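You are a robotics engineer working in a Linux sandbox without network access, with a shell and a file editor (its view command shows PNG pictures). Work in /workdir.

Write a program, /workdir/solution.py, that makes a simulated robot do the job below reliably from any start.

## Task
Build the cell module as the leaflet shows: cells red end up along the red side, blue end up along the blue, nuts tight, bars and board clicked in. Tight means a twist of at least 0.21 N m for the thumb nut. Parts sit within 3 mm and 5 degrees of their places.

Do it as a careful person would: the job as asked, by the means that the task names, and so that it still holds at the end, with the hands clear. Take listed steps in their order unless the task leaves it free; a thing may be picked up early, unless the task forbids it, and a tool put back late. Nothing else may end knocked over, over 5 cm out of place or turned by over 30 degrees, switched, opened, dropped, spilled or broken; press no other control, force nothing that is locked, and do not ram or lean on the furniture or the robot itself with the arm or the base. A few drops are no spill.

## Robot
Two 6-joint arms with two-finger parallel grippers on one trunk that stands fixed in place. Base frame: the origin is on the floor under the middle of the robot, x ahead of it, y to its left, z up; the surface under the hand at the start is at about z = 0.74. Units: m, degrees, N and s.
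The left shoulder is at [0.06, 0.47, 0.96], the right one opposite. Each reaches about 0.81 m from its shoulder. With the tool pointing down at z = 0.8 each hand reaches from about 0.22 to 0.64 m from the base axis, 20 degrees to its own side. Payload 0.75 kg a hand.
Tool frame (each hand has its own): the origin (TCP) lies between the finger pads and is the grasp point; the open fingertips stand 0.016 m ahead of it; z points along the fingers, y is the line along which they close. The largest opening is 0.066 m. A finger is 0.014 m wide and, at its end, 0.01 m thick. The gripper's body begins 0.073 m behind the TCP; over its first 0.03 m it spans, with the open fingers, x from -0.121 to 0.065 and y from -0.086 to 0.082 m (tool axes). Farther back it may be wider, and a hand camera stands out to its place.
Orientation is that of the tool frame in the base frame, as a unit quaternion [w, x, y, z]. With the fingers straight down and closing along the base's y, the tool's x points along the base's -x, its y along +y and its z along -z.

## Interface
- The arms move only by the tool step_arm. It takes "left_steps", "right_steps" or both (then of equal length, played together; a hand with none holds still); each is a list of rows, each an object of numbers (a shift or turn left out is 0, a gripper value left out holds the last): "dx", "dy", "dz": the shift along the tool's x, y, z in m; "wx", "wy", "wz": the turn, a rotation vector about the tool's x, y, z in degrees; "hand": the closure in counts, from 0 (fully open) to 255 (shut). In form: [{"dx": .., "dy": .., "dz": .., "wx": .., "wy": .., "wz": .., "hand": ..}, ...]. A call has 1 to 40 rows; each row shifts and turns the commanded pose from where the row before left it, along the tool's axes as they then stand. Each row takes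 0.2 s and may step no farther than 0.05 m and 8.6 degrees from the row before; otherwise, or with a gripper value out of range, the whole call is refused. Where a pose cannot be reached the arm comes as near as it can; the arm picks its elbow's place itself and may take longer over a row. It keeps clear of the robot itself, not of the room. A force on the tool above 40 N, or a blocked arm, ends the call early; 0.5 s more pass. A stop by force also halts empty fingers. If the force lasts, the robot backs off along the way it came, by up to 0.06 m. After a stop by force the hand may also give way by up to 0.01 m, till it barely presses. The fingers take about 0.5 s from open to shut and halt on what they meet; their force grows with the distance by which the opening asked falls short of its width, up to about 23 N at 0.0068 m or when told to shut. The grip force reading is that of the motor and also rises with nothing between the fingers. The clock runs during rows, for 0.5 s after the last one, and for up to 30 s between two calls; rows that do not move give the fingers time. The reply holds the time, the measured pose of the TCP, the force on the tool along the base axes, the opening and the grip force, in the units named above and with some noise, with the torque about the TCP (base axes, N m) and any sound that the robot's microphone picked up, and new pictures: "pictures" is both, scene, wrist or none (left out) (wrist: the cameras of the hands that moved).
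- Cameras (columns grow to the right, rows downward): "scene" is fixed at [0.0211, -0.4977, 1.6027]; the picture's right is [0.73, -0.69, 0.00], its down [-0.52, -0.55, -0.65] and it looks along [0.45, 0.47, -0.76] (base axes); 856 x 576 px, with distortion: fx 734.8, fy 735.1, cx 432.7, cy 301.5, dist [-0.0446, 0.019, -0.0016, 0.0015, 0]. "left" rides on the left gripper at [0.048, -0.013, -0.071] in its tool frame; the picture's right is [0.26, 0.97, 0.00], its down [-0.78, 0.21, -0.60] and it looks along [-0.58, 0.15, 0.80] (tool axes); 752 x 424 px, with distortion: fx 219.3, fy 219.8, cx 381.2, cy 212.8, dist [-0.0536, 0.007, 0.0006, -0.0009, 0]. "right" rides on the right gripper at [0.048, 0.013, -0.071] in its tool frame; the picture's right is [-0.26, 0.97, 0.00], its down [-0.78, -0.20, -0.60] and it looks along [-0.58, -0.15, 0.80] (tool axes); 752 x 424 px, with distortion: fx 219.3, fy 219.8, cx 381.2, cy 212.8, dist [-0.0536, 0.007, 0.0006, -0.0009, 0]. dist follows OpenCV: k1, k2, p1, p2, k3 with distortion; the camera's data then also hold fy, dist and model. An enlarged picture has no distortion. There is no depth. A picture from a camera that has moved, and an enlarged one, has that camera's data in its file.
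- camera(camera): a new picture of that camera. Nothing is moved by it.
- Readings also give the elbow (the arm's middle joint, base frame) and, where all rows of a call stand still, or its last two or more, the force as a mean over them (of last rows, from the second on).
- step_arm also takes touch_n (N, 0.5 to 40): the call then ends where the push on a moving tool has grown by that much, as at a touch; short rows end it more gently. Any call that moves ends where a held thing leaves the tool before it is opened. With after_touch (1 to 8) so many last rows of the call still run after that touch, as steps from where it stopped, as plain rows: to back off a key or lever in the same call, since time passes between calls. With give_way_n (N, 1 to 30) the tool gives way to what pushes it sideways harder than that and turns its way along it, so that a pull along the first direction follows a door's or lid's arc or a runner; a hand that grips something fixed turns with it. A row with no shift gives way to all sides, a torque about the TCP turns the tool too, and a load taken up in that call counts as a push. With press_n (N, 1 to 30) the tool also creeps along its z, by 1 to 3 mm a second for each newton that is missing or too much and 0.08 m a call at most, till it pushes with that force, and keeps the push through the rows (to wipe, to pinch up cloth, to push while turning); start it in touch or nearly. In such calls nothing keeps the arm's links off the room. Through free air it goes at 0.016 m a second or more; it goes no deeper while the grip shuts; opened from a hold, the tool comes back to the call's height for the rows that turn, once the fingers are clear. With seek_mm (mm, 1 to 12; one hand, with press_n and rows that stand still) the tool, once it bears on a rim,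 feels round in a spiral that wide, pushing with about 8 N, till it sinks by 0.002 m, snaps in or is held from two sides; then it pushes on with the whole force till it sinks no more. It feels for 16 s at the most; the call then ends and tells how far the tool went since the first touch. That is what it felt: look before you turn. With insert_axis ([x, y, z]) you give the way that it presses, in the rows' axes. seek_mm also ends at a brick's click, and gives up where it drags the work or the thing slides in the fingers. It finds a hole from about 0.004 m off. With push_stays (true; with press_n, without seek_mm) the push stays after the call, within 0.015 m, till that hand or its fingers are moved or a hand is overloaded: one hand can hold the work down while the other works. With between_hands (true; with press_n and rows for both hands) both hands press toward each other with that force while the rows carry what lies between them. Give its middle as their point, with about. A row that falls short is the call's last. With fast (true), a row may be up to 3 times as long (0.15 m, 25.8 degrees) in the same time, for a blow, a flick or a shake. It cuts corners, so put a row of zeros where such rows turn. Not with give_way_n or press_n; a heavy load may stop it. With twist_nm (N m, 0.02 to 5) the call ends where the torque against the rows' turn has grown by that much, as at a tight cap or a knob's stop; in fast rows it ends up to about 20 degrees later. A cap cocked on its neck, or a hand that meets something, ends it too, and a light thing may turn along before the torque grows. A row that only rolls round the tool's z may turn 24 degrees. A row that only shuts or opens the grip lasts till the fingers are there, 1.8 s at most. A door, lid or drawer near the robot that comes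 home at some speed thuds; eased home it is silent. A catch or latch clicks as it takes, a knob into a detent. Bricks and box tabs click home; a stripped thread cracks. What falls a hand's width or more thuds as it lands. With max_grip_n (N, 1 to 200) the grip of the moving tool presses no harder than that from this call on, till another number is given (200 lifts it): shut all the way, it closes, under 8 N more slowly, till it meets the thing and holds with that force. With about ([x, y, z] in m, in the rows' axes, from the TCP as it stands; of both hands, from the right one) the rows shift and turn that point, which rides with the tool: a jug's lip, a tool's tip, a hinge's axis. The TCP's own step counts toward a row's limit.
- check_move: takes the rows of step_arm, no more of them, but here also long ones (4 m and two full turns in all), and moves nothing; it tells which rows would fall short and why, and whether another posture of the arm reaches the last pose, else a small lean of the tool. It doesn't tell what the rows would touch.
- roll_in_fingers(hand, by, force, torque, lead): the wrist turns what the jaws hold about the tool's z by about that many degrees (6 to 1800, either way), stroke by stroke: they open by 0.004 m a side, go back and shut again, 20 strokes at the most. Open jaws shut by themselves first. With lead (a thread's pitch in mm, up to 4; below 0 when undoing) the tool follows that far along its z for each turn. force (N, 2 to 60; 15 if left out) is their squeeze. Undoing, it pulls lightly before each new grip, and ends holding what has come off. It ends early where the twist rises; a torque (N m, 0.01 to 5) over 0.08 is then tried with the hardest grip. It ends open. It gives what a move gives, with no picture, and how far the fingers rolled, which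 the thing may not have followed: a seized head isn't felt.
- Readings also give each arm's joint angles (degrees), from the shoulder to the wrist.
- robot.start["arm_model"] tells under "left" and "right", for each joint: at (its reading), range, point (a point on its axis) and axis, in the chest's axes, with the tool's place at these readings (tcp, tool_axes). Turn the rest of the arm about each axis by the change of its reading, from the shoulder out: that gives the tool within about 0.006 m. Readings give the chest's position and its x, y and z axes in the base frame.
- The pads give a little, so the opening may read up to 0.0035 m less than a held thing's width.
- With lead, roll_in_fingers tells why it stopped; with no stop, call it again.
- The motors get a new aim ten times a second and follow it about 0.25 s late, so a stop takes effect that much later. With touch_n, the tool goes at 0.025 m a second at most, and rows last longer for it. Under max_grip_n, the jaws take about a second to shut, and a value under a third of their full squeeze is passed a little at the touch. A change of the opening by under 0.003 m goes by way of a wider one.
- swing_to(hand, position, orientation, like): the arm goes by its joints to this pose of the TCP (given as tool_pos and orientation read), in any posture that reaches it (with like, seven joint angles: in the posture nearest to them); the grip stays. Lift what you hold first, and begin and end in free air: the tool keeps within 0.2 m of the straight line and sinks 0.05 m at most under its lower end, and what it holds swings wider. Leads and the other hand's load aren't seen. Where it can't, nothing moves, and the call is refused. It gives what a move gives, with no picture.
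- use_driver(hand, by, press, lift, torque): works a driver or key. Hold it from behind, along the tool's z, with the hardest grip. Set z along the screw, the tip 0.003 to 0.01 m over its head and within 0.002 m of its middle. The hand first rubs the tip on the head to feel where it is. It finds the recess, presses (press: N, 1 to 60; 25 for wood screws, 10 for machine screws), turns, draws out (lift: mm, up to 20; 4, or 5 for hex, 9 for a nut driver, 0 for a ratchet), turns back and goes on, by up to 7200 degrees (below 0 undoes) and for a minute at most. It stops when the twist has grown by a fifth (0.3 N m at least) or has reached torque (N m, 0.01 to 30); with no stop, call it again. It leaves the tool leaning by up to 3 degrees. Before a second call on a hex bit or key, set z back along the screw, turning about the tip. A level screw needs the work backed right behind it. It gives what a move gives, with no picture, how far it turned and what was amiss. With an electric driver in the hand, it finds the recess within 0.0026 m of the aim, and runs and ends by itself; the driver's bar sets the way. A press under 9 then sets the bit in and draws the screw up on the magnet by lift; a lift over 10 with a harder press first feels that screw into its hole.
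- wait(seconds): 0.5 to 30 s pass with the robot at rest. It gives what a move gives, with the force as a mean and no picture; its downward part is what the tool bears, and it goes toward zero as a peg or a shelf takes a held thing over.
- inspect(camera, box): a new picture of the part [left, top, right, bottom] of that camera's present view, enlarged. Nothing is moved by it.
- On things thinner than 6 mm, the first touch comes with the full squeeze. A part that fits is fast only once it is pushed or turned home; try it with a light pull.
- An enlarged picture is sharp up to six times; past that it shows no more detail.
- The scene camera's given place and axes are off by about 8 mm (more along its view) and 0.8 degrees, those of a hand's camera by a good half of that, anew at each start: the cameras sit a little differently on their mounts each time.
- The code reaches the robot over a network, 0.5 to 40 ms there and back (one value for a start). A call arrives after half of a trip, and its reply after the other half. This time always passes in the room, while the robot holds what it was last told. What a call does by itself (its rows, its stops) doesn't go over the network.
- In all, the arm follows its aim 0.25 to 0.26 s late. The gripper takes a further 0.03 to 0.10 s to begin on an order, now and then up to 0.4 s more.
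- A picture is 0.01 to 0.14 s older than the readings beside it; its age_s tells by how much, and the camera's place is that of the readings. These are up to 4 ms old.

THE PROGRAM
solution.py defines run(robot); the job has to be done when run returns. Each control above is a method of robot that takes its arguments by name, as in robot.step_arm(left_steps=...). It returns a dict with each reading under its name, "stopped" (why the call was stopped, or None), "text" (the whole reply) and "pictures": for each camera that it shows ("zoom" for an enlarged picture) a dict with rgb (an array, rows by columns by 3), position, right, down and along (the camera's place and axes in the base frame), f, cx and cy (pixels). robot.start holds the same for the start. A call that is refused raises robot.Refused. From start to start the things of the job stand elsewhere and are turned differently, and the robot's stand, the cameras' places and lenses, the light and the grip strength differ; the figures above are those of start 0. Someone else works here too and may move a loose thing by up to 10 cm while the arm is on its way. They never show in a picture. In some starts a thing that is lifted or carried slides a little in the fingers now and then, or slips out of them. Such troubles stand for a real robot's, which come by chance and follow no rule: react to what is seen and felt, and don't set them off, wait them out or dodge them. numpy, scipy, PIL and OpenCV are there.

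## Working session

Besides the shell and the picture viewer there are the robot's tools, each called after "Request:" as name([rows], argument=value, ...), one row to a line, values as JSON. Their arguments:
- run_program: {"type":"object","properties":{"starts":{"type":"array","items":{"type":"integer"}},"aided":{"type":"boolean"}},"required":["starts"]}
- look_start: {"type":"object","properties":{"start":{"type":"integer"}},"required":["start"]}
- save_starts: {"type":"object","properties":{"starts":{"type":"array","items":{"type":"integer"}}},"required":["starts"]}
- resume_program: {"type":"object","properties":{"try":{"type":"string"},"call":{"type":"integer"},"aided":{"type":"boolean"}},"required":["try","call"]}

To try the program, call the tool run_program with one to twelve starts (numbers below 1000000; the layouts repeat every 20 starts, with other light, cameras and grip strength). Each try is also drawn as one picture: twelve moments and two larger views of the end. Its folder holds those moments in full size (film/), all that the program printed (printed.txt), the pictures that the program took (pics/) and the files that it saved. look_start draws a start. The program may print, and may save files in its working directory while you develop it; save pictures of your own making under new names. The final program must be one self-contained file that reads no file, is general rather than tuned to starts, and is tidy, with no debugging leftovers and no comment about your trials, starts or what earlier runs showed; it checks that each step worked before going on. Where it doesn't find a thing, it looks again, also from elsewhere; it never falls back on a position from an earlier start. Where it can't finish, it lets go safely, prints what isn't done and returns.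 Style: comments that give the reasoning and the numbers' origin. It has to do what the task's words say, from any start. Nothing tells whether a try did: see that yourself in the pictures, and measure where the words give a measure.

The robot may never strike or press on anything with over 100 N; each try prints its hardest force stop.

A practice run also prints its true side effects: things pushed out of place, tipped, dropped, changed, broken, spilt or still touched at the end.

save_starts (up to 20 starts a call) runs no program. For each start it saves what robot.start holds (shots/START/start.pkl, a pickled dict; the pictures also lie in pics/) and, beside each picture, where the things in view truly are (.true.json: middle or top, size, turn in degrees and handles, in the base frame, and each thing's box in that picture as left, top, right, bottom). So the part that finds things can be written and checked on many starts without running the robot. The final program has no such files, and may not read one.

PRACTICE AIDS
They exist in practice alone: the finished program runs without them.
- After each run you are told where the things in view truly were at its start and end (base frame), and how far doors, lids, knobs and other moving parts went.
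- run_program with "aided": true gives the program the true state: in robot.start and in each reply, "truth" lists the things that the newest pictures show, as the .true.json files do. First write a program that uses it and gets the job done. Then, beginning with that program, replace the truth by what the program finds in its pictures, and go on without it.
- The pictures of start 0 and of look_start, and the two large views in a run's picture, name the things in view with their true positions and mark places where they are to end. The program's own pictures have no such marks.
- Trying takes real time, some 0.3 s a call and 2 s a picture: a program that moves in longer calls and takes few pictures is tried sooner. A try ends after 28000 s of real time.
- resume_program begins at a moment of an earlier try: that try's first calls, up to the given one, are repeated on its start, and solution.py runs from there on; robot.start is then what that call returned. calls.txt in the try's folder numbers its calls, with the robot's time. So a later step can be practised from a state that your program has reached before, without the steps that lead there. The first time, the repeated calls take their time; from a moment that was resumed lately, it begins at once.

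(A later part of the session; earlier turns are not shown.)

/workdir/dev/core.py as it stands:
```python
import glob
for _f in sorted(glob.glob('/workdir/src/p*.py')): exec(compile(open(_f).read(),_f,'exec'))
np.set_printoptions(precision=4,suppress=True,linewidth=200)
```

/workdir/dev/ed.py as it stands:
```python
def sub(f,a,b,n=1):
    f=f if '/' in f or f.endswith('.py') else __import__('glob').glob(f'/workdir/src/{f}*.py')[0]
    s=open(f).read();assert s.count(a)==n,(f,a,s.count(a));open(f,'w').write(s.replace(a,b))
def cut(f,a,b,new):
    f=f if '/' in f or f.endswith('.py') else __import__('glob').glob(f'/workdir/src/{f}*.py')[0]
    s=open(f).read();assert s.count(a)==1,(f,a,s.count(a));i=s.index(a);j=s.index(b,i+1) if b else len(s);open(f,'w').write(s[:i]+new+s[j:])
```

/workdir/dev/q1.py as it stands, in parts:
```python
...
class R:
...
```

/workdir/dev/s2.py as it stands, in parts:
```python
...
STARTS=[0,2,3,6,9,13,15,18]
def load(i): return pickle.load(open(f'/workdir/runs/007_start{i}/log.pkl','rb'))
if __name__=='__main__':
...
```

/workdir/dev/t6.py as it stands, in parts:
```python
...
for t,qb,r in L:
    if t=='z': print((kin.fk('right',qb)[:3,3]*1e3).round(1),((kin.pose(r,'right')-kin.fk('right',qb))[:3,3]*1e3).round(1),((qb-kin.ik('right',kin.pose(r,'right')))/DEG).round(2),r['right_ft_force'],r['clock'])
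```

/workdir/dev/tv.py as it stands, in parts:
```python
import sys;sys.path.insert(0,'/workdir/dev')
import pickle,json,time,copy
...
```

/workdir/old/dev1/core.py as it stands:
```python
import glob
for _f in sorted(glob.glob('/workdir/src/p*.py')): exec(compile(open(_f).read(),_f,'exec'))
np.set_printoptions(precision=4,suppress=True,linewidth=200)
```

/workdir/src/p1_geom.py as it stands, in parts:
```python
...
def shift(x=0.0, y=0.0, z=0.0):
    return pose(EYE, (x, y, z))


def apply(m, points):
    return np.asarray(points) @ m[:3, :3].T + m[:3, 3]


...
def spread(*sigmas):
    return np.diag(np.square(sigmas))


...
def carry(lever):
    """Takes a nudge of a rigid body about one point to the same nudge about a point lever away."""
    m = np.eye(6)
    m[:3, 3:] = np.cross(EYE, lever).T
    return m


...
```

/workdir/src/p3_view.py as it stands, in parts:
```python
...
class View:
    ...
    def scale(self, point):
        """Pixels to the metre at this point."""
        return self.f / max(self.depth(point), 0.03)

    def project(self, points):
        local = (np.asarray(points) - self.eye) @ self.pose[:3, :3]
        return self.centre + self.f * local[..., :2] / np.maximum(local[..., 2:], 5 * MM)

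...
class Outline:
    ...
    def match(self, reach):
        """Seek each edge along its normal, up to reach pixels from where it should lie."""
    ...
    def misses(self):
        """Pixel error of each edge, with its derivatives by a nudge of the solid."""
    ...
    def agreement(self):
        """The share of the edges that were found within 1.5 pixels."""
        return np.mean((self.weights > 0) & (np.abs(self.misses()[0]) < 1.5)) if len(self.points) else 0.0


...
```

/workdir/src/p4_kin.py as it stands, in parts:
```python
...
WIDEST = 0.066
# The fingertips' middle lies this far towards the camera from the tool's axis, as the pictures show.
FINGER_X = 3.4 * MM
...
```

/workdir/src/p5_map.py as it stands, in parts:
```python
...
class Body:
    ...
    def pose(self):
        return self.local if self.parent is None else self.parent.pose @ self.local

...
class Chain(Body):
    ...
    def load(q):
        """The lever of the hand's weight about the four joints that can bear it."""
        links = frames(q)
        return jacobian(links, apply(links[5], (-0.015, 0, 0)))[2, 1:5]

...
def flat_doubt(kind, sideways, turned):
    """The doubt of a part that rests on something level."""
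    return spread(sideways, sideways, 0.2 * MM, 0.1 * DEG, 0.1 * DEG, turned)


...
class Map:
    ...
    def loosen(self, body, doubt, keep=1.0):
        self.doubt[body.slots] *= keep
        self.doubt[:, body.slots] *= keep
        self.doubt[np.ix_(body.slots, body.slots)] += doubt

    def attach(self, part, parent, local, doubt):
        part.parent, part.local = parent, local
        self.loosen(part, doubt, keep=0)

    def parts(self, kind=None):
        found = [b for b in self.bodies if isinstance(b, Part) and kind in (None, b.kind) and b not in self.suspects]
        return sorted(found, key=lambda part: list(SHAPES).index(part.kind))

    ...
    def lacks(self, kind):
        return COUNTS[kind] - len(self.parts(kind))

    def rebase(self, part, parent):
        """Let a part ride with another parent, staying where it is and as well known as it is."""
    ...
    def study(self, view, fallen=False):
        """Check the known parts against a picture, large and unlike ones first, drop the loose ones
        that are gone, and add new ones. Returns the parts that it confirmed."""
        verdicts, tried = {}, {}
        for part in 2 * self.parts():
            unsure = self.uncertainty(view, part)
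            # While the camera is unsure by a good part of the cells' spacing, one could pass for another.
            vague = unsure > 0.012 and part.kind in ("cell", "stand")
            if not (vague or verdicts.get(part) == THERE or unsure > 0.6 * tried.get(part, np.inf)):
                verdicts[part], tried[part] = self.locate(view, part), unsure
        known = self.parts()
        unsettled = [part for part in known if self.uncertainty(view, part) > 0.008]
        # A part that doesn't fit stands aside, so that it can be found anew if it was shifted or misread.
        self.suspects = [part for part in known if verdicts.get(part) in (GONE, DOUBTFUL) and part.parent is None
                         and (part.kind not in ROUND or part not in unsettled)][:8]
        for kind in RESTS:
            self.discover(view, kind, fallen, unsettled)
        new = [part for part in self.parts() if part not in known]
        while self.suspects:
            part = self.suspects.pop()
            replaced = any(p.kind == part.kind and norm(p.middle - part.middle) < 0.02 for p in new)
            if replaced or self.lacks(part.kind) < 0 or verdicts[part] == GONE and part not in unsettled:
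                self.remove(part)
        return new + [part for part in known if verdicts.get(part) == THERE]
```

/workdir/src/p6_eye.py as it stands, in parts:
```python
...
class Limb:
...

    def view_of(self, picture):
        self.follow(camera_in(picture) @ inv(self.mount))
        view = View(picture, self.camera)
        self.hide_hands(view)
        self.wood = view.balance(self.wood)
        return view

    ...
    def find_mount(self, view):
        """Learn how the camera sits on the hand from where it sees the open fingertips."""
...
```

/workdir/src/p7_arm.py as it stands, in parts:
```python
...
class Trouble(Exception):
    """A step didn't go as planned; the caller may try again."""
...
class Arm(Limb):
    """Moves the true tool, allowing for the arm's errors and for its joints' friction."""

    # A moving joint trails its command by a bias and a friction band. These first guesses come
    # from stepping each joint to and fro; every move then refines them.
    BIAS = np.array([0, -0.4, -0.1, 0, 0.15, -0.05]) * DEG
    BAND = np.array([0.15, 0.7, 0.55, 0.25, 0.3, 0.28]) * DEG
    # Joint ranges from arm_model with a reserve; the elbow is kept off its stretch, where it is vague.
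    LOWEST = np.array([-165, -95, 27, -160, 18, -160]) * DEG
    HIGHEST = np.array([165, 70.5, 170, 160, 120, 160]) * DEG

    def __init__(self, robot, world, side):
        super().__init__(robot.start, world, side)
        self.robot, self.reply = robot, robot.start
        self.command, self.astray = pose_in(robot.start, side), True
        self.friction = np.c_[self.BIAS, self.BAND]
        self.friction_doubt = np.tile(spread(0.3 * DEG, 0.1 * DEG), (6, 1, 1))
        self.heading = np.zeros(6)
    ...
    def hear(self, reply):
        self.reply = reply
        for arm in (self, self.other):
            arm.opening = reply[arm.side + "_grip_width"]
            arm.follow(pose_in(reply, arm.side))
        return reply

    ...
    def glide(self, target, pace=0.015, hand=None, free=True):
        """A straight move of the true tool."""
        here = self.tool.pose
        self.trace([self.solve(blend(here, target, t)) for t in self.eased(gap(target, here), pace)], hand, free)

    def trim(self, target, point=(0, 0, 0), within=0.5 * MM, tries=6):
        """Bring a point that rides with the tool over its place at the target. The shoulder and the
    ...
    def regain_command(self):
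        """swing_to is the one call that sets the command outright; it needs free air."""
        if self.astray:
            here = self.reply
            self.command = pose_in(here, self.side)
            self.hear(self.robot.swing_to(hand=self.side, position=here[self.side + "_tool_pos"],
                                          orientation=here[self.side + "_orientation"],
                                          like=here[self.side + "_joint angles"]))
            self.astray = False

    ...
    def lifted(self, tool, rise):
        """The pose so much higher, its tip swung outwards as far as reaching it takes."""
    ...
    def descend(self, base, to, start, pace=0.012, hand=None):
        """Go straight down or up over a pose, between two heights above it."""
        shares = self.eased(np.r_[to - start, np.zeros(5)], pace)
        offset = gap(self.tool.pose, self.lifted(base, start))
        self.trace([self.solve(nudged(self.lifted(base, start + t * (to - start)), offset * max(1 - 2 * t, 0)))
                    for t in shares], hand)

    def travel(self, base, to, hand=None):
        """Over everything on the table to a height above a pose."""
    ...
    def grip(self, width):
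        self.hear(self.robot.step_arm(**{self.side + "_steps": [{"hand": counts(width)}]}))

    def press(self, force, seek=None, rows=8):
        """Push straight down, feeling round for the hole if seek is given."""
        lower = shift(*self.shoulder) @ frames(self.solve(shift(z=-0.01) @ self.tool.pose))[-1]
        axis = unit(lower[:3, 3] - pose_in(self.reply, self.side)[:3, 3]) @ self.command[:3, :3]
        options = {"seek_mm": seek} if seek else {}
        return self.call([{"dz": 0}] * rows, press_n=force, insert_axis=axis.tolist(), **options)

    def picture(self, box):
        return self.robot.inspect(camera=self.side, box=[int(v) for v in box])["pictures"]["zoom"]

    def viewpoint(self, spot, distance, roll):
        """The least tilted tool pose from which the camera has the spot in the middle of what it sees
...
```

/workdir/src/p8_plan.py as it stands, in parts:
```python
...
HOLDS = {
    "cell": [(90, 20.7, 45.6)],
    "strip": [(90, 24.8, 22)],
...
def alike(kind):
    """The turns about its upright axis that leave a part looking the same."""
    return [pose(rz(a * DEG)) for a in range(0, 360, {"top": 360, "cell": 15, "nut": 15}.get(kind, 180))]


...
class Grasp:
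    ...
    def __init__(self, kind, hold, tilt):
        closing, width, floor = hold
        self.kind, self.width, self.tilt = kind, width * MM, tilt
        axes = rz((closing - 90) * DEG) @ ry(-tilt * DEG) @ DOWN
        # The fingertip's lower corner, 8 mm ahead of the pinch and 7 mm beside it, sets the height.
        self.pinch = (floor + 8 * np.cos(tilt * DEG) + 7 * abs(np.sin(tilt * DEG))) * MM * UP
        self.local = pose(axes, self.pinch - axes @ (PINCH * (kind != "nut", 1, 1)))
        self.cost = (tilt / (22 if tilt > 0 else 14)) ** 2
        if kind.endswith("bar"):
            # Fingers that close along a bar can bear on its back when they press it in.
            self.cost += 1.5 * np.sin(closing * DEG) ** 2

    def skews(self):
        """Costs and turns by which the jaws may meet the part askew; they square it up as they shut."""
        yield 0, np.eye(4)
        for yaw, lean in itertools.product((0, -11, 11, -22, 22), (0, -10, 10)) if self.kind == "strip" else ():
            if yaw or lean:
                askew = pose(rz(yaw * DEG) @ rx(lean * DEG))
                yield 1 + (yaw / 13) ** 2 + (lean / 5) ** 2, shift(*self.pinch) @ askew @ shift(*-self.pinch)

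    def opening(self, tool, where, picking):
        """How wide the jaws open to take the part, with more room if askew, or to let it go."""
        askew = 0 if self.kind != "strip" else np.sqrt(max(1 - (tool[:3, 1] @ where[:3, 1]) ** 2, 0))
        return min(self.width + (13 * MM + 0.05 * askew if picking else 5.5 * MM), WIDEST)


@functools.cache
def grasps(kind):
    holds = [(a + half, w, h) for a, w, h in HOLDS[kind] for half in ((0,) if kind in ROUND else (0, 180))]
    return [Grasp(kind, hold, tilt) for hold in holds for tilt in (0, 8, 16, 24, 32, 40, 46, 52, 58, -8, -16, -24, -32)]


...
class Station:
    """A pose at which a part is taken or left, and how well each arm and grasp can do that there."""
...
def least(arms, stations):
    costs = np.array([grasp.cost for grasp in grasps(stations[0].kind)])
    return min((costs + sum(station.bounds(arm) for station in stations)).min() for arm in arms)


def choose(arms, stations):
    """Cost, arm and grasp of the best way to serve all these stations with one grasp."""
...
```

```bash
cd /workdir && PYTHONPATH=dev python - <<'E'
from ed import *
sub('p7','np.array([-165, -95, 27, -160, 18, -160])','np.array([-165, -95, 26, -160, 12, -165])')
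sub('p7','np.array([165, 70.5, 170, 160, 120, 160])','np.array([165, 68.5, 170, 160, 121, 165])')
sub('p8','"cell": [(90, 20.7, 45.6)]','"cell": [(90, 20.7, 48)]')
sub('p8','{"top": 360, "cell": 15, "nut": 15}','{"top": 360, "cell": 10, "nut": 10}')
sub('p8','self.cost = (tilt / (22 if tilt > 0 else 14)) ** 2','self.cost = (tilt / (22 if tilt > 0 else 14)) ** 2 + 0.5 * (tilt != 0)')
sub('p8','''        for yaw, lean in itertools.product((0, -11, 11, -22, 22), (0, -10, 10)) if self.kind == "strip" else ():
''','''        leans = {"strip": (0, -10, 10), "board": (0,)}.get(self.kind, ())
        for yaw, lean in itertools.product((0, -7, 7, -14, 14, -21, 21), leans):
''')
sub('p8','yield 1 + (yaw / 13) ** 2 + (lean / 5) ** 2,','yield 1 + (yaw / (13 if self.kind == "strip" else 5)) ** 2 + (lean / 5) ** 2,')
sub('p8','askew = 0 if self.kind != "strip" else','askew = 0 if self.kind not in ("strip", "board") else')
sub('p8','''    def opening(self, tool, where, picking):
        """How wide the jaws open to take the part, with more room if askew, or to let it go."""
        askew = 0 if self.kind not in ("strip", "board") else np.sqrt(max(1 - (tool[:3, 1] @ where[:3, 1]) ** 2, 0))
        return min(self.width + (13 * MM + 0.05 * askew if picking else 5.5 * MM), WIDEST)
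''','''    def opening(self, tool, where, picking):
        """How wide the jaws open to take the part, with more room if askew, or to let it go."""
        askew = 0 if self.kind in ROUND else norm(np.cross(tool[:3, 1], where[:3, :3] @ self.local[:3, 1]))
        if askew > 0.5 or self.kind not in ("strip", "board"):
            askew = 0
        return min(self.width + (13 * MM + 0.05 * askew if picking else 5.5 * MM), WIDEST)
''')
sub('p8','''        askew = 0 if self.kind in ROUND else norm(np.cross(tool[:3, 1], where[:3, :3] @ self.local[:3, 1]))
        if askew > 0.5 or self.kind not in ("strip", "board"):
            askew = 0
''','''        askew = 0 if self.kind in ROUND else norm(np.cross(tool[:3, 1], where[:3, :3] @ self.local[:3, 1]))
''')
sub('p3','''        return np.mean((self.weights > 0) & (np.abs(self.misses()[0]) < 1.5)) if len(self.points) else 0.0''','''        if not len(self.points):
            return 0.0
        near = max(1.5, 0.55 * MM * self.view.scale(apply(self.solid.pose, self.points.mean(0))))
        return np.mean((self.weights > 0) & (np.abs(self.misses()[0]) < near))''')
sub('p3','found within 1.5 pixels."""','found within 1.5 pixels or about half a millimetre."""')
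sub('p5','''in (GONE, DOUBTFUL) and part.parent is None
''','''in (GONE, DOUBTFUL) and part.parent is None
                         and not any(other.parent is part for other in known)
''')
sub('p6','''    def view_of(self, picture):''','''    def view_of(self, picture):
        """A picture of this hand's camera, placed by the readings that came with it."""''')
E
cat > src/p9_job.py <<'E'


# ---------------------------------------------------------------- the job

# The part of a hand camera's picture that looks between and past the fingers.
BOX = (150, 0, 610, 259)


class Seat:
    """A part's place in the module: its upright pose on the holder, and how it goes in."""

    def __init__(self, kind, place, depth, force, inverted=False):
        self.kind, self.local, self.inverted = kind, shift(*np.array(place) * MM), inverted
        self.depth, self.force, self.part = depth * MM, force, None


def leaflet_steps():
    """The leaflet's steps, in order; the seats within one step may be filled in any order."""
    return [
        [Seat("strip", (0, 0, 5.7), 13.1, 6)],
        [Seat("cell", (x, -SOCKETS_Y, 5.7), 13.1, 6) for x in SOCKETS_X],
        [Seat("cell", (x, SOCKETS_Y, 5.7), 13.1, 6, inverted=True) for x in SOCKETS_X],
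        [Seat("top", (0, 0, 67.3), 20.7, 8)],
        [Seat("nut", (s * STUDS_X, 0, 80.2), 15.8, 4) for s in SIDES],
        [Seat("red bar", (0, -FRAMES_Y, 80.2), 4.8, 20), Seat("blue bar", (0, FRAMES_Y, 80.2), 4.8, 20)],
        [Seat("board", (0, 0, 89), 10, 20)],
    ]


def stances(part):
    """The ways to take a part as if it stood upright, each with whether that is on its head."""
    if part.kind != "cell":
        return [(part.pose, False)]
    return [(where, inverted) for where, inverted in ((part.pose, False), (part.pose @ FLIP, True))
            if where[2, 2] > -0.5]


class Job:
    def __init__(self, robot):
        self.robot, self.world, self.steps = robot, Map(), leaflet_steps()
        self.arms = [Arm(robot, self.world, side) for side in ("left", "right")]
        self.arms[0].other, self.arms[1].other = self.arms[::-1]

    @property
    def holder(self):
        return self.world.parts("holder")[0]

    def loose(self, kind):
        return [part for part in self.world.parts(kind) if part.parent is None]

    def note(self, *words):
        pass

    # ------------------------------------------------------------ looking

    def look(self, arm, fallen=False):
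        return self.world.study(arm.view_of(arm.picture(BOX)), fallen)

    def look_at(self, arm, spot, distance, roll):
        tool = arm.viewpoint(np.array([*spot[:2], TABLE]), distance, roll)
        if tool is not None:
            arm.travel(tool, 0, hand=None if arm.held else WIDEST)
        return tool is not None

    def survey(self):
        """Five views from each hand cover its half of the table and calibrate its arm."""
        for arm in self.arms[::-1]:
            side = np.sign(arm.shoulder[1])
            for n, (x, y, distance, roll) in enumerate((
                    (0.37, 0.04, 0.36, 0), (0.6, 0.04, 0.36, 30), (0.57, 0.33, 0.35, -45),
                    (0.38, 0.33, 0.36, -100), (0.45, 0.14, 0.3, 80))):
                if self.look_at(arm, (x, side * y), distance, side * roll * DEG):
                    view = arm.view_of(arm.picture(BOX))
                    if n in (0, 3):
                        arm.find_mount(view)
                    self.world.study(view)

    # ------------------------------------------------------------ taking and leaving

    def take(self, arm, part, inverted, station, grasp):
        tool = station.best(arm, grasp)[1]
        opening = grasp.opening(tool, station.where, True)
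        frame = FLIP if inverted else np.eye(4)
        way = inv(part.pose) @ tool
        arm.travel(tool, 0.11, hand=WIDEST)
        self.look(arm)
        self.need(part)
        arm.descend(part.pose @ way, 0.036, 0.11, hand=opening)
        self.look(arm)
        self.need(part)
        arm.descend(part.pose @ way, 0, 0.036, pace=0.008)
        error = gap(part.pose @ way, arm.tool.pose)
        if norm(error[:3]) > 2.2 * MM:
            arm.trim(part.pose @ way, within=1.3 * MM, tries=2)
        off = apply(inv(arm.tool.pose) @ part.pose @ frame, grasp.pinch) - apply(inv(grasp.local), grasp.pinch)
        arm.grip(0)
        self.note("took", part.kind, error, off, arm.opening)
        if abs(arm.opening - grasp.width + MM) > 4 * MM:
            arm.grip(opening)
            raise Trouble(f"the {part.kind} wasn't between the fingers")
        self.hold(arm, part, grasp, inverted, off)
        arm.descend(arm.tool.pose, 0.03, 0, pace=0.008)

    def hold(self, arm, part, grasp, inverted, off):
        """The jaws centre the part and square it up; along the pads it stays where it stood."""
        arm.held, arm.grasp, arm.inverted = part, grasp, inverted
        local = shift(off[0], 0, off[2]) @ inv(grasp.local) @ (FLIP if inverted else np.eye(4))
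        self.world.attach(part, arm.tool, local, np.zeros((6, 6)))
        self.loosen_held(arm, (1.2, 0.4, 1.2), (1.2, 2.5, 2))

    def loosen_held(self, arm, millimetres, degrees):
        lever = carry(arm.held.local[:3, 3] - PINCH)
        self.world.loosen(arm.held, lever @ spread(*np.multiply(millimetres, MM), *np.multiply(degrees, DEG)) @ lever.T)

    def need(self, part):
        if part not in self.world.parts():
            raise Trouble(f"the {part.kind} was no longer where it had been seen")

    def aim(self, arm, where):
        """The tool pose that has the held part, taken as upright, at this pose."""
        return where @ inv(arm.held.local @ (FLIP if arm.inverted else np.eye(4)))

    def let_go(self, arm, parent):
        part, arm.held = arm.held, None
        self.world.rebase(part, parent)
        self.world.loosen(part, spread(*[0.7 * MM] * 3, *[DEG] * 3))
        arm.grip(arm.grasp.width + 5.5 * MM)
        arm.glide(arm.lifted(arm.tool.pose, 0.035), pace=0.008, free=False)
        arm.regain_command()
        return part

    def set_down(self, arm, station):
        where = station.best(arm, arm.grasp)[1] @ inv(arm.grasp.local)
        arm.travel(self.aim(arm, where), 0.05)
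        self.look(arm)
        arm.descend(self.aim(arm, where), 4 * MM, 0.05)
        self.note(arm.press(3)["text"], gap(self.aim(arm, where), arm.tool.pose))
        part = self.let_go(arm, None)
        self.world.attach(part, None, pose(where[:3, :3], [*part.pose[:2, 3], TABLE]) @ (FLIP if arm.inverted else np.eye(4)),
                          flat_doubt(part.kind, 2 * MM, 2 * DEG))
        self.look(arm)

    def insert(self, arm, seat, station):
        local = inv(self.holder.pose) @ station.best(arm, arm.grasp)[1] @ inv(arm.grasp.local)

        def aim(aside=0.0):
            return self.aim(arm, self.holder.pose @ shift(y=aside) @ local)

        # A cell passes the ledge of the cooling strip's pad 3 mm out from its socket.
        aside = 3 * MM * np.sign(seat.local[1, 3]) if seat.kind == "cell" else 0
        high = 0.075 if seat.kind == "cell" else seat.depth + 0.03
        arm.travel(aim(aside), high)
        self.look(arm)
        arm.descend(aim(aside), seat.depth + 8 * MM, high)
        self.look(arm)
        foot = apply(inv(aim()) @ self.holder.pose @ local, np.zeros(3))
        arm.glide(shift(z=seat.depth + 4 * MM) @ aim())
        arm.trim(shift(z=seat.depth + 4 * MM) @ aim(), foot, within=0.8 * MM, tries=3)
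        self.note("above", gap(aim() @ shift(*foot), arm.tool.pose @ shift(*foot)))
        self.note(arm.press(seat.force, seek=4)["text"], gap(aim() @ shift(*foot), arm.tool.pose @ shift(*foot)))
        self.world.loosen(self.holder, flat_doubt("holder", 1.5 * MM, DEG))
        self.loosen_held(arm, (1.2, 0.4, 1.2), (1.2, 2.5, 2))
        self.look(arm)
        self.note("in", gap(self.holder.pose @ local, arm.held.pose @ (FLIP if arm.inverted else np.eye(4))))
        seat.part = self.let_go(arm, self.holder)
        self.look(arm)
        self.note("left", gap(self.holder.pose @ local, seat.part.pose @ (FLIP if arm.inverted else np.eye(4))))

    # ------------------------------------------------------------ routes

    def spots(self, part):
        """Free poses in the middle of the table at which a part can be left for a better grasp."""
        others = [p for p in self.world.parts() if p is not part]
        yaws = (0,) if part.kind in ROUND else np.arange(0, 360 // len(alike(part.kind)), 30) * DEG
        for x, y in itertools.product(np.arange(0.34, 0.57, 0.03), np.arange(-0.36, 0.37, 0.03)):
            room = min(p.distance(np.array([[x, y, TABLE + 0.01]]))[0] for p in others)
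            if room > np.abs(part.shape.points[:, :2]).max() + 0.03:
                yield from (pose(rz(yaw), (x, y, TABLE)) for yaw in yaws)

    def by_way_of_table(self, part, arms, before, seat_station):
        """The best spot to leave a part at, for these arms and the stations that they serve first."""
        others, listed, best = self.world.solids(but=[part]), [], (np.inf,)
        for where in self.spots(part):
            leave, take = Station(part.kind, where, others, 0.03, False), Station(part.kind, where, others, 0.03, False)
            listed.append((least(arms, before + [leave]) + least(self.arms, [take, seat_station]), leave, take))
        for bound, leave, take in sorted(listed, key=lambda entry: entry[0])[:8]:
            if bound < best[0]:
                cost, arm, grasp = choose(arms, before + [leave])
                cost += choose(self.arms, [take, seat_station])[0]
                if cost < best[0]:
                    best = (cost, arm, grasp, leave)
        return best

    def fill(self, seat):
        """One leg of bringing a part to its seat."""
        solids = self.world.solids()
        target = Station(seat.kind, self.holder.pose @ seat.local, solids, seat.depth + 0.012, False)
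        ideal = choose(self.arms, [target])[0]
        sources = [(part, inverted, Station(part.kind, where, self.world.solids(but=[part]), 0.03, True))
                   for part in self.loose(seat.kind) for where, inverted in stances(part)]
        ready = [source for source in sources if source[1] == seat.inverted]
        ready.sort(key=lambda source: least(self.arms, [source[2], target]))
        direct = min((choose(self.arms, [source[2], target]) + source for source in ready[:3]), key=lambda r: r[0])
        cost, arm, grasp, part, inverted, source = direct
        relay = (np.inf,)
        if cost > ideal + 4:
            part, inverted, source = min(ready, key=lambda source: least(self.arms, [source[2]]))
            relay = self.by_way_of_table(part, self.arms, [source], target)
        self.note("plan", seat.kind, ideal, cost, relay[0])
        if relay[0] + 3 < cost:
            cost, arm, grasp, leave = relay
            self.note(arm.side, grasp.tilt, leave.where[:3, 3])
            self.take(arm, part, inverted, source, grasp)
            self.set_down(arm, leave)
        else:
            cost, arm, grasp, part, inverted, source = direct
            self.note(arm.side, grasp.tilt)
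            self.take(arm, part, inverted, source, grasp)
            self.insert(arm, seat, target)
E
cat > dev/harness.py <<'E'
"""dev-only: logging robot, overlays, checkpoints"""
import sys,time,pickle,os,traceback,re
sys.path.insert(0,'/workdir/dev')
os.environ['OMP_NUM_THREADS']=os.environ['OPENBLAS_NUM_THREADS']='1'
import core
from core import *
LOG=None
def fmt(x):
    if isinstance(x,np.ndarray) and x.shape==(6,): return '[%.1f %.1f %.1f|%.1f %.1f %.1f]'%tuple(x*[1e3,1e3,1e3,57.3,57.3,57.3])
    if isinstance(x,np.ndarray) and x.shape==(3,): return '(%.1f %.1f %.1f)'%tuple(x*1e3)
    if isinstance(x,float): return '%.4g'%x
    if isinstance(x,str) and 'clock' in x: return short(x)
    return str(x)
def short(t): return ' / '.join(l for l in t.split('\n') if l.strip() and not re.match(r'(left_|right_|chest|clock)',l))[:400]
def log(*a): print(*map(fmt,a),file=LOG,flush=True)
class Spy:
    def __init__(s,r,n=0): s.r=r;s.start=r.start;s.Refused=r.Refused;s.n=n;s.clock=0
    def __getattr__(s,name):
        f=getattr(s.r,name)
        def g(**k):
            s.n+=1;r=f(**k);s.clock=r.get('clock',s.clock)
            if name not in('inspect',):
                side=k.get('hand') or ('left' if 'left_steps' in k else 'right')
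                o={a:b for a,b in k.items() if not a.endswith('_steps') and a not in('position','orientation','like','insert_axis','hand')}
                t=short(r['text'])
                print('  #%d t=%.0f'%(s.n,s.clock),name,side[0],len(k.get(side+'_steps',[])),o or '',r[side+'_tool_pos'],'F',r[side+'_ft_force'],'w',r[side+'_grip_width'],t,file=CALLS,flush=True)
                if 'ound' in t or r['stopped']: log('  !#%d'%s.n,t)
            return r
        return g
M=[];R=[]
def marks(o):
    if not len(o.points) or not hasattr(o,'weights'): return np.zeros((0,3))
    m=o.misses()[0];return np.c_[o.view.project(apply(o.solid.pose,o.points)),np.where(o.weights>0,np.where(abs(m)<1.5,0,1),2)]
def report(self,view,part,o,ag,shown,me):
    new=getattr(part,'score',0)
    if part is not None: part.score=0
    if not new or ag>.7: M.append(marks(o))
    if part is not None and (new and ag>.7 or not new and (ag<.7 or me<.5 or part.parent is not None and not isinstance(part.parent,Part))): R.append('%s%s=%.2f/%.2f/%.1f'%('+'*bool(new),part.kind,ag,me,shown))
Map.report=report
_study=Map.study;SPY=[None]
def study(self,view,*a,**k):
    before=self.parts();r=_study(self,view,*a,**k)
    im=view.rgb.copy();im[view.free==0]=im[view.free==0]//4*3+(20,0,0)
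    for m in M:
        for x,y,c in m: cv2.circle(im,(int(x*16),int(y*16)),11,[(0,255,0),(255,255,0),(255,0,255)][int(c)],-1,cv2.LINE_AA,4)
    cv2.putText(im,str(SPY[0].n),(5,20),0,.7,(0,255,255),2)
    cv2.imwrite('o%04d.jpg'%SPY[0].n,im[...,::-1],[1,88])
    gone=[p.kind for p in before if p not in self.parts()]
    log('   look#%d'%SPY[0].n,len(r),*R,('GONE',gone) if gone else '');M.clear();R.clear();return r
Map.study=study
Job.note=lambda self,*a:log('%d t=%.0f'%(SPY[0].n,SPY[0].clock),*a)
class P(pickle.Pickler):
    def persistent_id(s,o):
        if isinstance(o,Spy): return 'robot'
        if isinstance(o,Shape): return ('shape',[k for k in SHAPES if SHAPES[k] is o][0])
        if isinstance(o,Grasp): return ('grasp',o.kind,grasps(o.kind).index(o))
class U(pickle.Unpickler):
    def persistent_load(s,i): return SPY[0] if i=='robot' else SHAPES[i[1]] if i[0]=='shape' else grasps(i[1])[i[2]]
def checkpoint(job):
    t=job.world.templates;job.world.templates={}
    for a in job.arms: a.reply={k:v for k,v in a.reply.items() if k!='pictures'}
    P(open('ck%04d.pkl'%SPY[0].n,'wb')).dump(job);job.world.templates=t;log('CHECKPOINT',SPY[0].n)
def begin(robot,resume=None):
    global LOG,CALLS
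    LOG=open('log.txt','w');CALLS=open('spy.txt','w');SPY[0]=Spy(robot)
    if resume:
        SPY[0].n=int(re.search(r'ck(\d+)',resume).group(1));return U(open('/workdir/runs/'+resume,'rb')).load()
    return Job(SPY[0])
E
cat > solution.py <<'E'
import sys
sys.path.insert(0,'/workdir/dev')
from harness import *
def run(robot):
    job=begin(robot)
    try:
        job.survey();log('lack',{k:job.world.lacks(k) for k in SHAPES if job.world.lacks(k)})
        for step in job.steps[:2]:
            for seat in step[:2]:
                for _ in range(3):
                    if seat.part is None:
                        checkpoint(job);job.fill(seat)
        checkpoint(job)
    except Exception: log(traceback.format_exc())
E
python -c "
import sys;sys.path.insert(0,'dev')
import harness"; OMP_NUM_THREADS=1 python dev/q1.py | grep -o '^[0-9]* [0-9]*s\|board:[^ ]*\|\[[^]]*\]' | tr '\n' ' '
```

```text
0 16s board:0.3 1 14s board:2.0 2 9s [cell@1.8/8] [nut@1.4/8] board:1.1 3 9s board:1.6 4 10s [nut@1.3/8] board:5.5(5.1/40) 5 9s board:1.2 6 9s board:2.4 7 10s board:0.3 8 8s board:2.7 9 14s board:1.8 10 12s board:1.0 11 13s board:2.4 12 10s board:1.1 13 13s board:5.9(5.5/40) 14 12s board:11.7(10.7/52) 15 13s board:2.4 16 11s board:3.7 17 8s board:0.4 18 7s board:1.0 19 9s board:5.2(4.5/40) 
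```

Request:
run_program(starts=[0,3,6,1])

```text
start 0: the program ran to its end; ended at 191 s after 74 calls; force stops 0; side effects: none; picture: runs/008_start0/film.png
truly, at the start (base frame, m): black cell holder middle [0.356, -0.038, 0.788], turned 84.0 degrees; round cell middle [0.339, 0.288, 0.775], turned 59.0 degrees; round cell middle [0.457, 0.302, 0.78], turned -76.0 degrees; round cell middle [0.469, 0.253, 0.78], turned -76.0 degrees; round cell middle [0.324, 0.088, 0.775], turned -92.0 degrees; round cell middle [0.498, 0.364, 0.78], turned -76.0 degrees; round cell middle [0.51, 0.315, 0.78], turned -76.0 degrees; round cell middle [0.522, 0.267, 0.78], turned -76.0 degrees; round cell middle [0.513, -0.029, 0.775], turned 141.0 degrees; cooling strip middle [0.527, 0.107, 0.762], turned 43.0 degrees; white top holder middle [0.372, -0.243, 0.756], turned -62.0 degrees; thumb nut middle [0.463, -0.114, 0.749], turned 174.0 degrees; red collector bar middle [0.49, -0.405, 0.755], turned 101.0 degrees; thumb nut middle [0.536, -0.279, 0.749], turned -122.0 degrees; blue collector bar middle [0.593, -0.28, 0.755], turned -79.0 degrees; green monitor board middle [0.502, -0.183, 0.764], turned -88.0 degrees
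truly, at the end (base frame, m): black cell holder middle [0.356, -0.04, 0.788], turned 84.0 degrees; round cell middle [0.339, 0.288, 0.775], turned 59.0 degrees; round cell middle [0.457, 0.302, 0.78], turned -76.0 degrees; round cell middle [0.469, 0.253, 0.78], turned -76.0 degrees; round cell middle [0.376, -0.081, 0.781], turned 39.0 degrees; round cell middle [0.498, 0.364, 0.78], turned -76.0 degrees; round cell middle [0.51, 0.315, 0.78], turned -76.0 degrees; round cell middle [0.522, 0.267, 0.78], turned -76.0 degrees; cooling strip middle [0.356, -0.04, 0.768], turned -96.0 degrees; white top holder middle [0.372, -0.243, 0.756], turned -62.0 degrees; thumb nut middle [0.463, -0.114, 0.749], turned 174.0 degrees; red collector bar middle [0.49, -0.405, 0.755], turned 101.0 degrees; thumb nut middle [0.536, -0.279, 0.749], turned -122.0 degrees; blue collector bar middle [0.593, -0.28, 0.755], turned -79.0 degrees; green monitor board middle [0.502, -0.183, 0.764], turned -88.0 degrees; card stand middle [0.502, -0.183, 0.748], turned -88.0 degrees

start 3: the program ran to its end; ended at 196 s after 82 calls; force stops 0; side effects: none; picture: runs/008_start3/film.png
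truly, at the start (base frame, m): black cell holder middle [0.382, -0.172, 0.788], turned -141.0 degrees; round cell middle [0.349, 0.307, 0.775], turned 35.0 degrees; round cell middle [0.375, 0.142, 0.78], turned -109.0 degrees; round cell middle [0.358, 0.094, 0.78], turned -109.0 degrees; round cell middle [0.342, 0.047, 0.78], turned -109.0 degrees; round cell middle [0.424, 0.302, 0.775], turned 104.0 degrees; round cell middle [0.427, 0.123, 0.78], turned -109.0 degrees; round cell middle [0.41, 0.076, 0.78], turned -109.0 degrees; round cell middle [0.596, -0.093, 0.775], turned -16.0 degrees; cooling strip middle [0.55, 0.079, 0.762], turned 3.0 degrees; white top holder middle [0.412, -0.462, 0.756], turned -72.0 degrees; thumb nut middle [0.538, -0.149, 0.749], turned -2.0 degrees; red collector bar middle [0.597, -0.423, 0.755], turned 72.0 degrees; thumb nut middle [0.648, -0.324, 0.749], turned -153.0 degrees; blue collector bar middle [0.441, -0.298, 0.755], turned -177.0 degrees; green monitor board middle [0.612, -0.174, 0.764], turned -53.0 degrees
truly, at the end (base frame, m): black cell holder middle [0.382, -0.171, 0.788], turned -141.0 degrees; round cell middle [0.349, 0.307, 0.775], turned 35.0 degrees; round cell middle [0.374, 0.141, 0.78], turned -109.0 degrees; round cell middle [0.358, 0.093, 0.78], turned -109.0 degrees; round cell middle [0.341, 0.047, 0.78], turned -105.0 degrees; round cell middle [0.424, 0.302, 0.775], turned 104.0 degrees; round cell middle [0.426, 0.122, 0.78], turned -109.0 degrees; round cell middle [0.41, 0.075, 0.78], turned -109.0 degrees; round cell middle [0.596, -0.093, 0.775], turned -16.0 degrees; cooling strip middle [0.382, -0.171, 0.775], turned 39.0 degrees; white top holder middle [0.412, -0.462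, 0.756], turned -72.0 degrees; thumb nut middle [0.538, -0.149, 0.749], turned -2.0 degrees; red collector bar middle [0.597, -0.423, 0.755], turned 72.0 degrees; thumb nut middle [0.648, -0.324, 0.749], turned -153.0 degrees; blue collector bar middle [0.441, -0.298, 0.755], turned -177.0 degrees; green monitor board middle [0.612, -0.174, 0.764], turned -53.0 degrees

start 6: the program ran to its end; ended at 188 s after 72 calls; force stops 0; side effects: none; picture: runs/008_start6/film.png
truly, at the start (base frame, m): black cell holder middle [0.441, -0.133, 0.788], turned -92.0 degrees; round cell middle [0.287, 0.273, 0.775], turned -179.0 degrees; round cell middle [0.402, 0.175, 0.78], turned -90.0 degrees; round cell middle [0.402, 0.125, 0.78], turned -90.0 degrees; round cell middle [0.402, 0.075, 0.78], turned -90.0 degrees; round cell middle [0.457, 0.225, 0.78], turned -90.0 degrees; round cell middle [0.457, 0.175, 0.78], turned -90.0 degrees; round cell middle [0.457, 0.125, 0.78], turned -90.0 degrees; round cell middle [0.584, -0.029, 0.775], turned 61.0 degrees; cooling strip middle [0.602, -0.37, 0.762], turned -60.0 degrees; white top holder middle [0.327, -0.322, 0.756], turned -98.0 degrees; thumb nut middle [0.595, -0.263, 0.749], turned -173.0 degrees; red collector bar middle [0.417, -0.368, 0.755], turned -102.0 degrees; thumb nut middle [0.537, -0.122, 0.749], turned 77.0 degrees; blue collector bar middle [0.496, -0.409, 0.755], turned -56.0 degrees; green monitor board middle [0.642, -0.175, 0.764], turned -76.0 degrees
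truly, at the end (base frame, m): black cell holder middle [0.439, -0.136, 0.788], turned -91.0 degrees; round cell middle [0.287, 0.273, 0.775], turned -179.0 degrees; round cell middle [0.403, 0.175, 0.78], turned -90.0 degrees; round cell middle [0.403, 0.125, 0.78], turned -90.0 degrees; round cell middle [0.415, -0.096, 0.781], turned -165.0 degrees; round cell middle [0.457, 0.225, 0.78], turned -90.0 degrees; round cell middle [0.458, 0.175, 0.78], turned -90.0 degrees; round cell middle [0.458, 0.125, 0.78], turned -90.0 degrees; round cell middle [0.584, -0.029, 0.775], turned 61.0 degrees; cooling strip middle [0.439, -0.146, 0.776], turned 90.0 degrees; white top holder middle [0.327, -0.322, 0.756], turned -98.0 degrees; thumb nut middle [0.595, -0.263, 0.749], turned -173.0 degrees; red collector bar middle [0.417, -0.368, 0.755], turned -102.0 degrees; thumb nut middle [0.537, -0.122, 0.749], turned 77.0 degrees; blue collector bar middle [0.496, -0.409, 0.755], turned -56.0 degrees; green monitor board middle [0.642, -0.175, 0.764], turned -76.0 degrees

start 1: the program ran to its end; ended at 219 s after 79 calls; force stops 0; side effects: none; picture: runs/008_start1/film.png
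truly, at the start (base frame, m): black cell holder middle [0.326, 0.051, 0.788], turned -87.0 degrees; round cell middle [0.339, 0.448, 0.775], turned -99.0 degrees; round cell middle [0.352, 0.325, 0.78], turned -90.0 degrees; round cell middle [0.352, 0.275, 0.78], turned -90.0 degrees; round cell middle [0.274, 0.189, 0.775], turned 176.0 degrees; round cell middle [0.538, 0.272, 0.775], turned 90.0 degrees; round cell middle [0.407, 0.325, 0.78], turned -90.0 degrees; round cell middle [0.407, 0.275, 0.78], turned -90.0 degrees; round cell middle [0.41, 0.059, 0.775], turned -147.0 degrees; cooling strip middle [0.561, -0.17, 0.762], turned 160.0 degrees; white top holder middle [0.335, -0.263, 0.756], turned -121.0 degrees; thumb nut middle [0.438, 0.129, 0.749], turned -89.0 degrees; red collector bar middle [0.442, -0.198, 0.755], turned -95.0 degrees; thumb nut middle [0.413, -0.035, 0.749], turned -135.0 degrees; blue collector bar middle [0.53, -0.265, 0.755], turned 83.0 degrees; green monitor board middle [0.495, -0.031, 0.764], turned -96.0 degrees
truly, at the end (base frame, m): black cell holder middle [0.326, 0.052, 0.788], turned -87.0 degrees; round cell middle [0.339, 0.448, 0.775], turned -99.0 degrees; round cell middle [0.352, 0.325, 0.78], turned -90.0 degrees; round cell middle [0.352, 0.275, 0.78], turned -90.0 degrees; round cell middle [0.274, 0.189, 0.775], turned 176.0 degrees; round cell middle [0.538, 0.272, 0.775], turned 90.0 degrees; round cell middle [0.407, 0.325, 0.78], turned -90.0 degrees; round cell middle [0.407, 0.275, 0.78], turned -90.0 degrees; round cell middle [0.301, 0.09, 0.781], turned -72.0 degrees; cooling strip middle [0.327, 0.052, 0.768], turned -87.0 degrees; white top holder middle [0.335, -0.263, 0.756], turned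 -121.0 degrees; thumb nut middle [0.438, 0.129, 0.749], turned -89.0 degrees; red collector bar middle [0.442, -0.198, 0.755], turned -95.0 degrees; thumb nut middle [0.413, -0.035, 0.749], turned -135.0 degrees; blue collector bar middle [0.53, -0.265, 0.755], turned 83.0 degrees; green monitor board middle [0.495, -0.031, 0.764], turned -96.0 degrees
```

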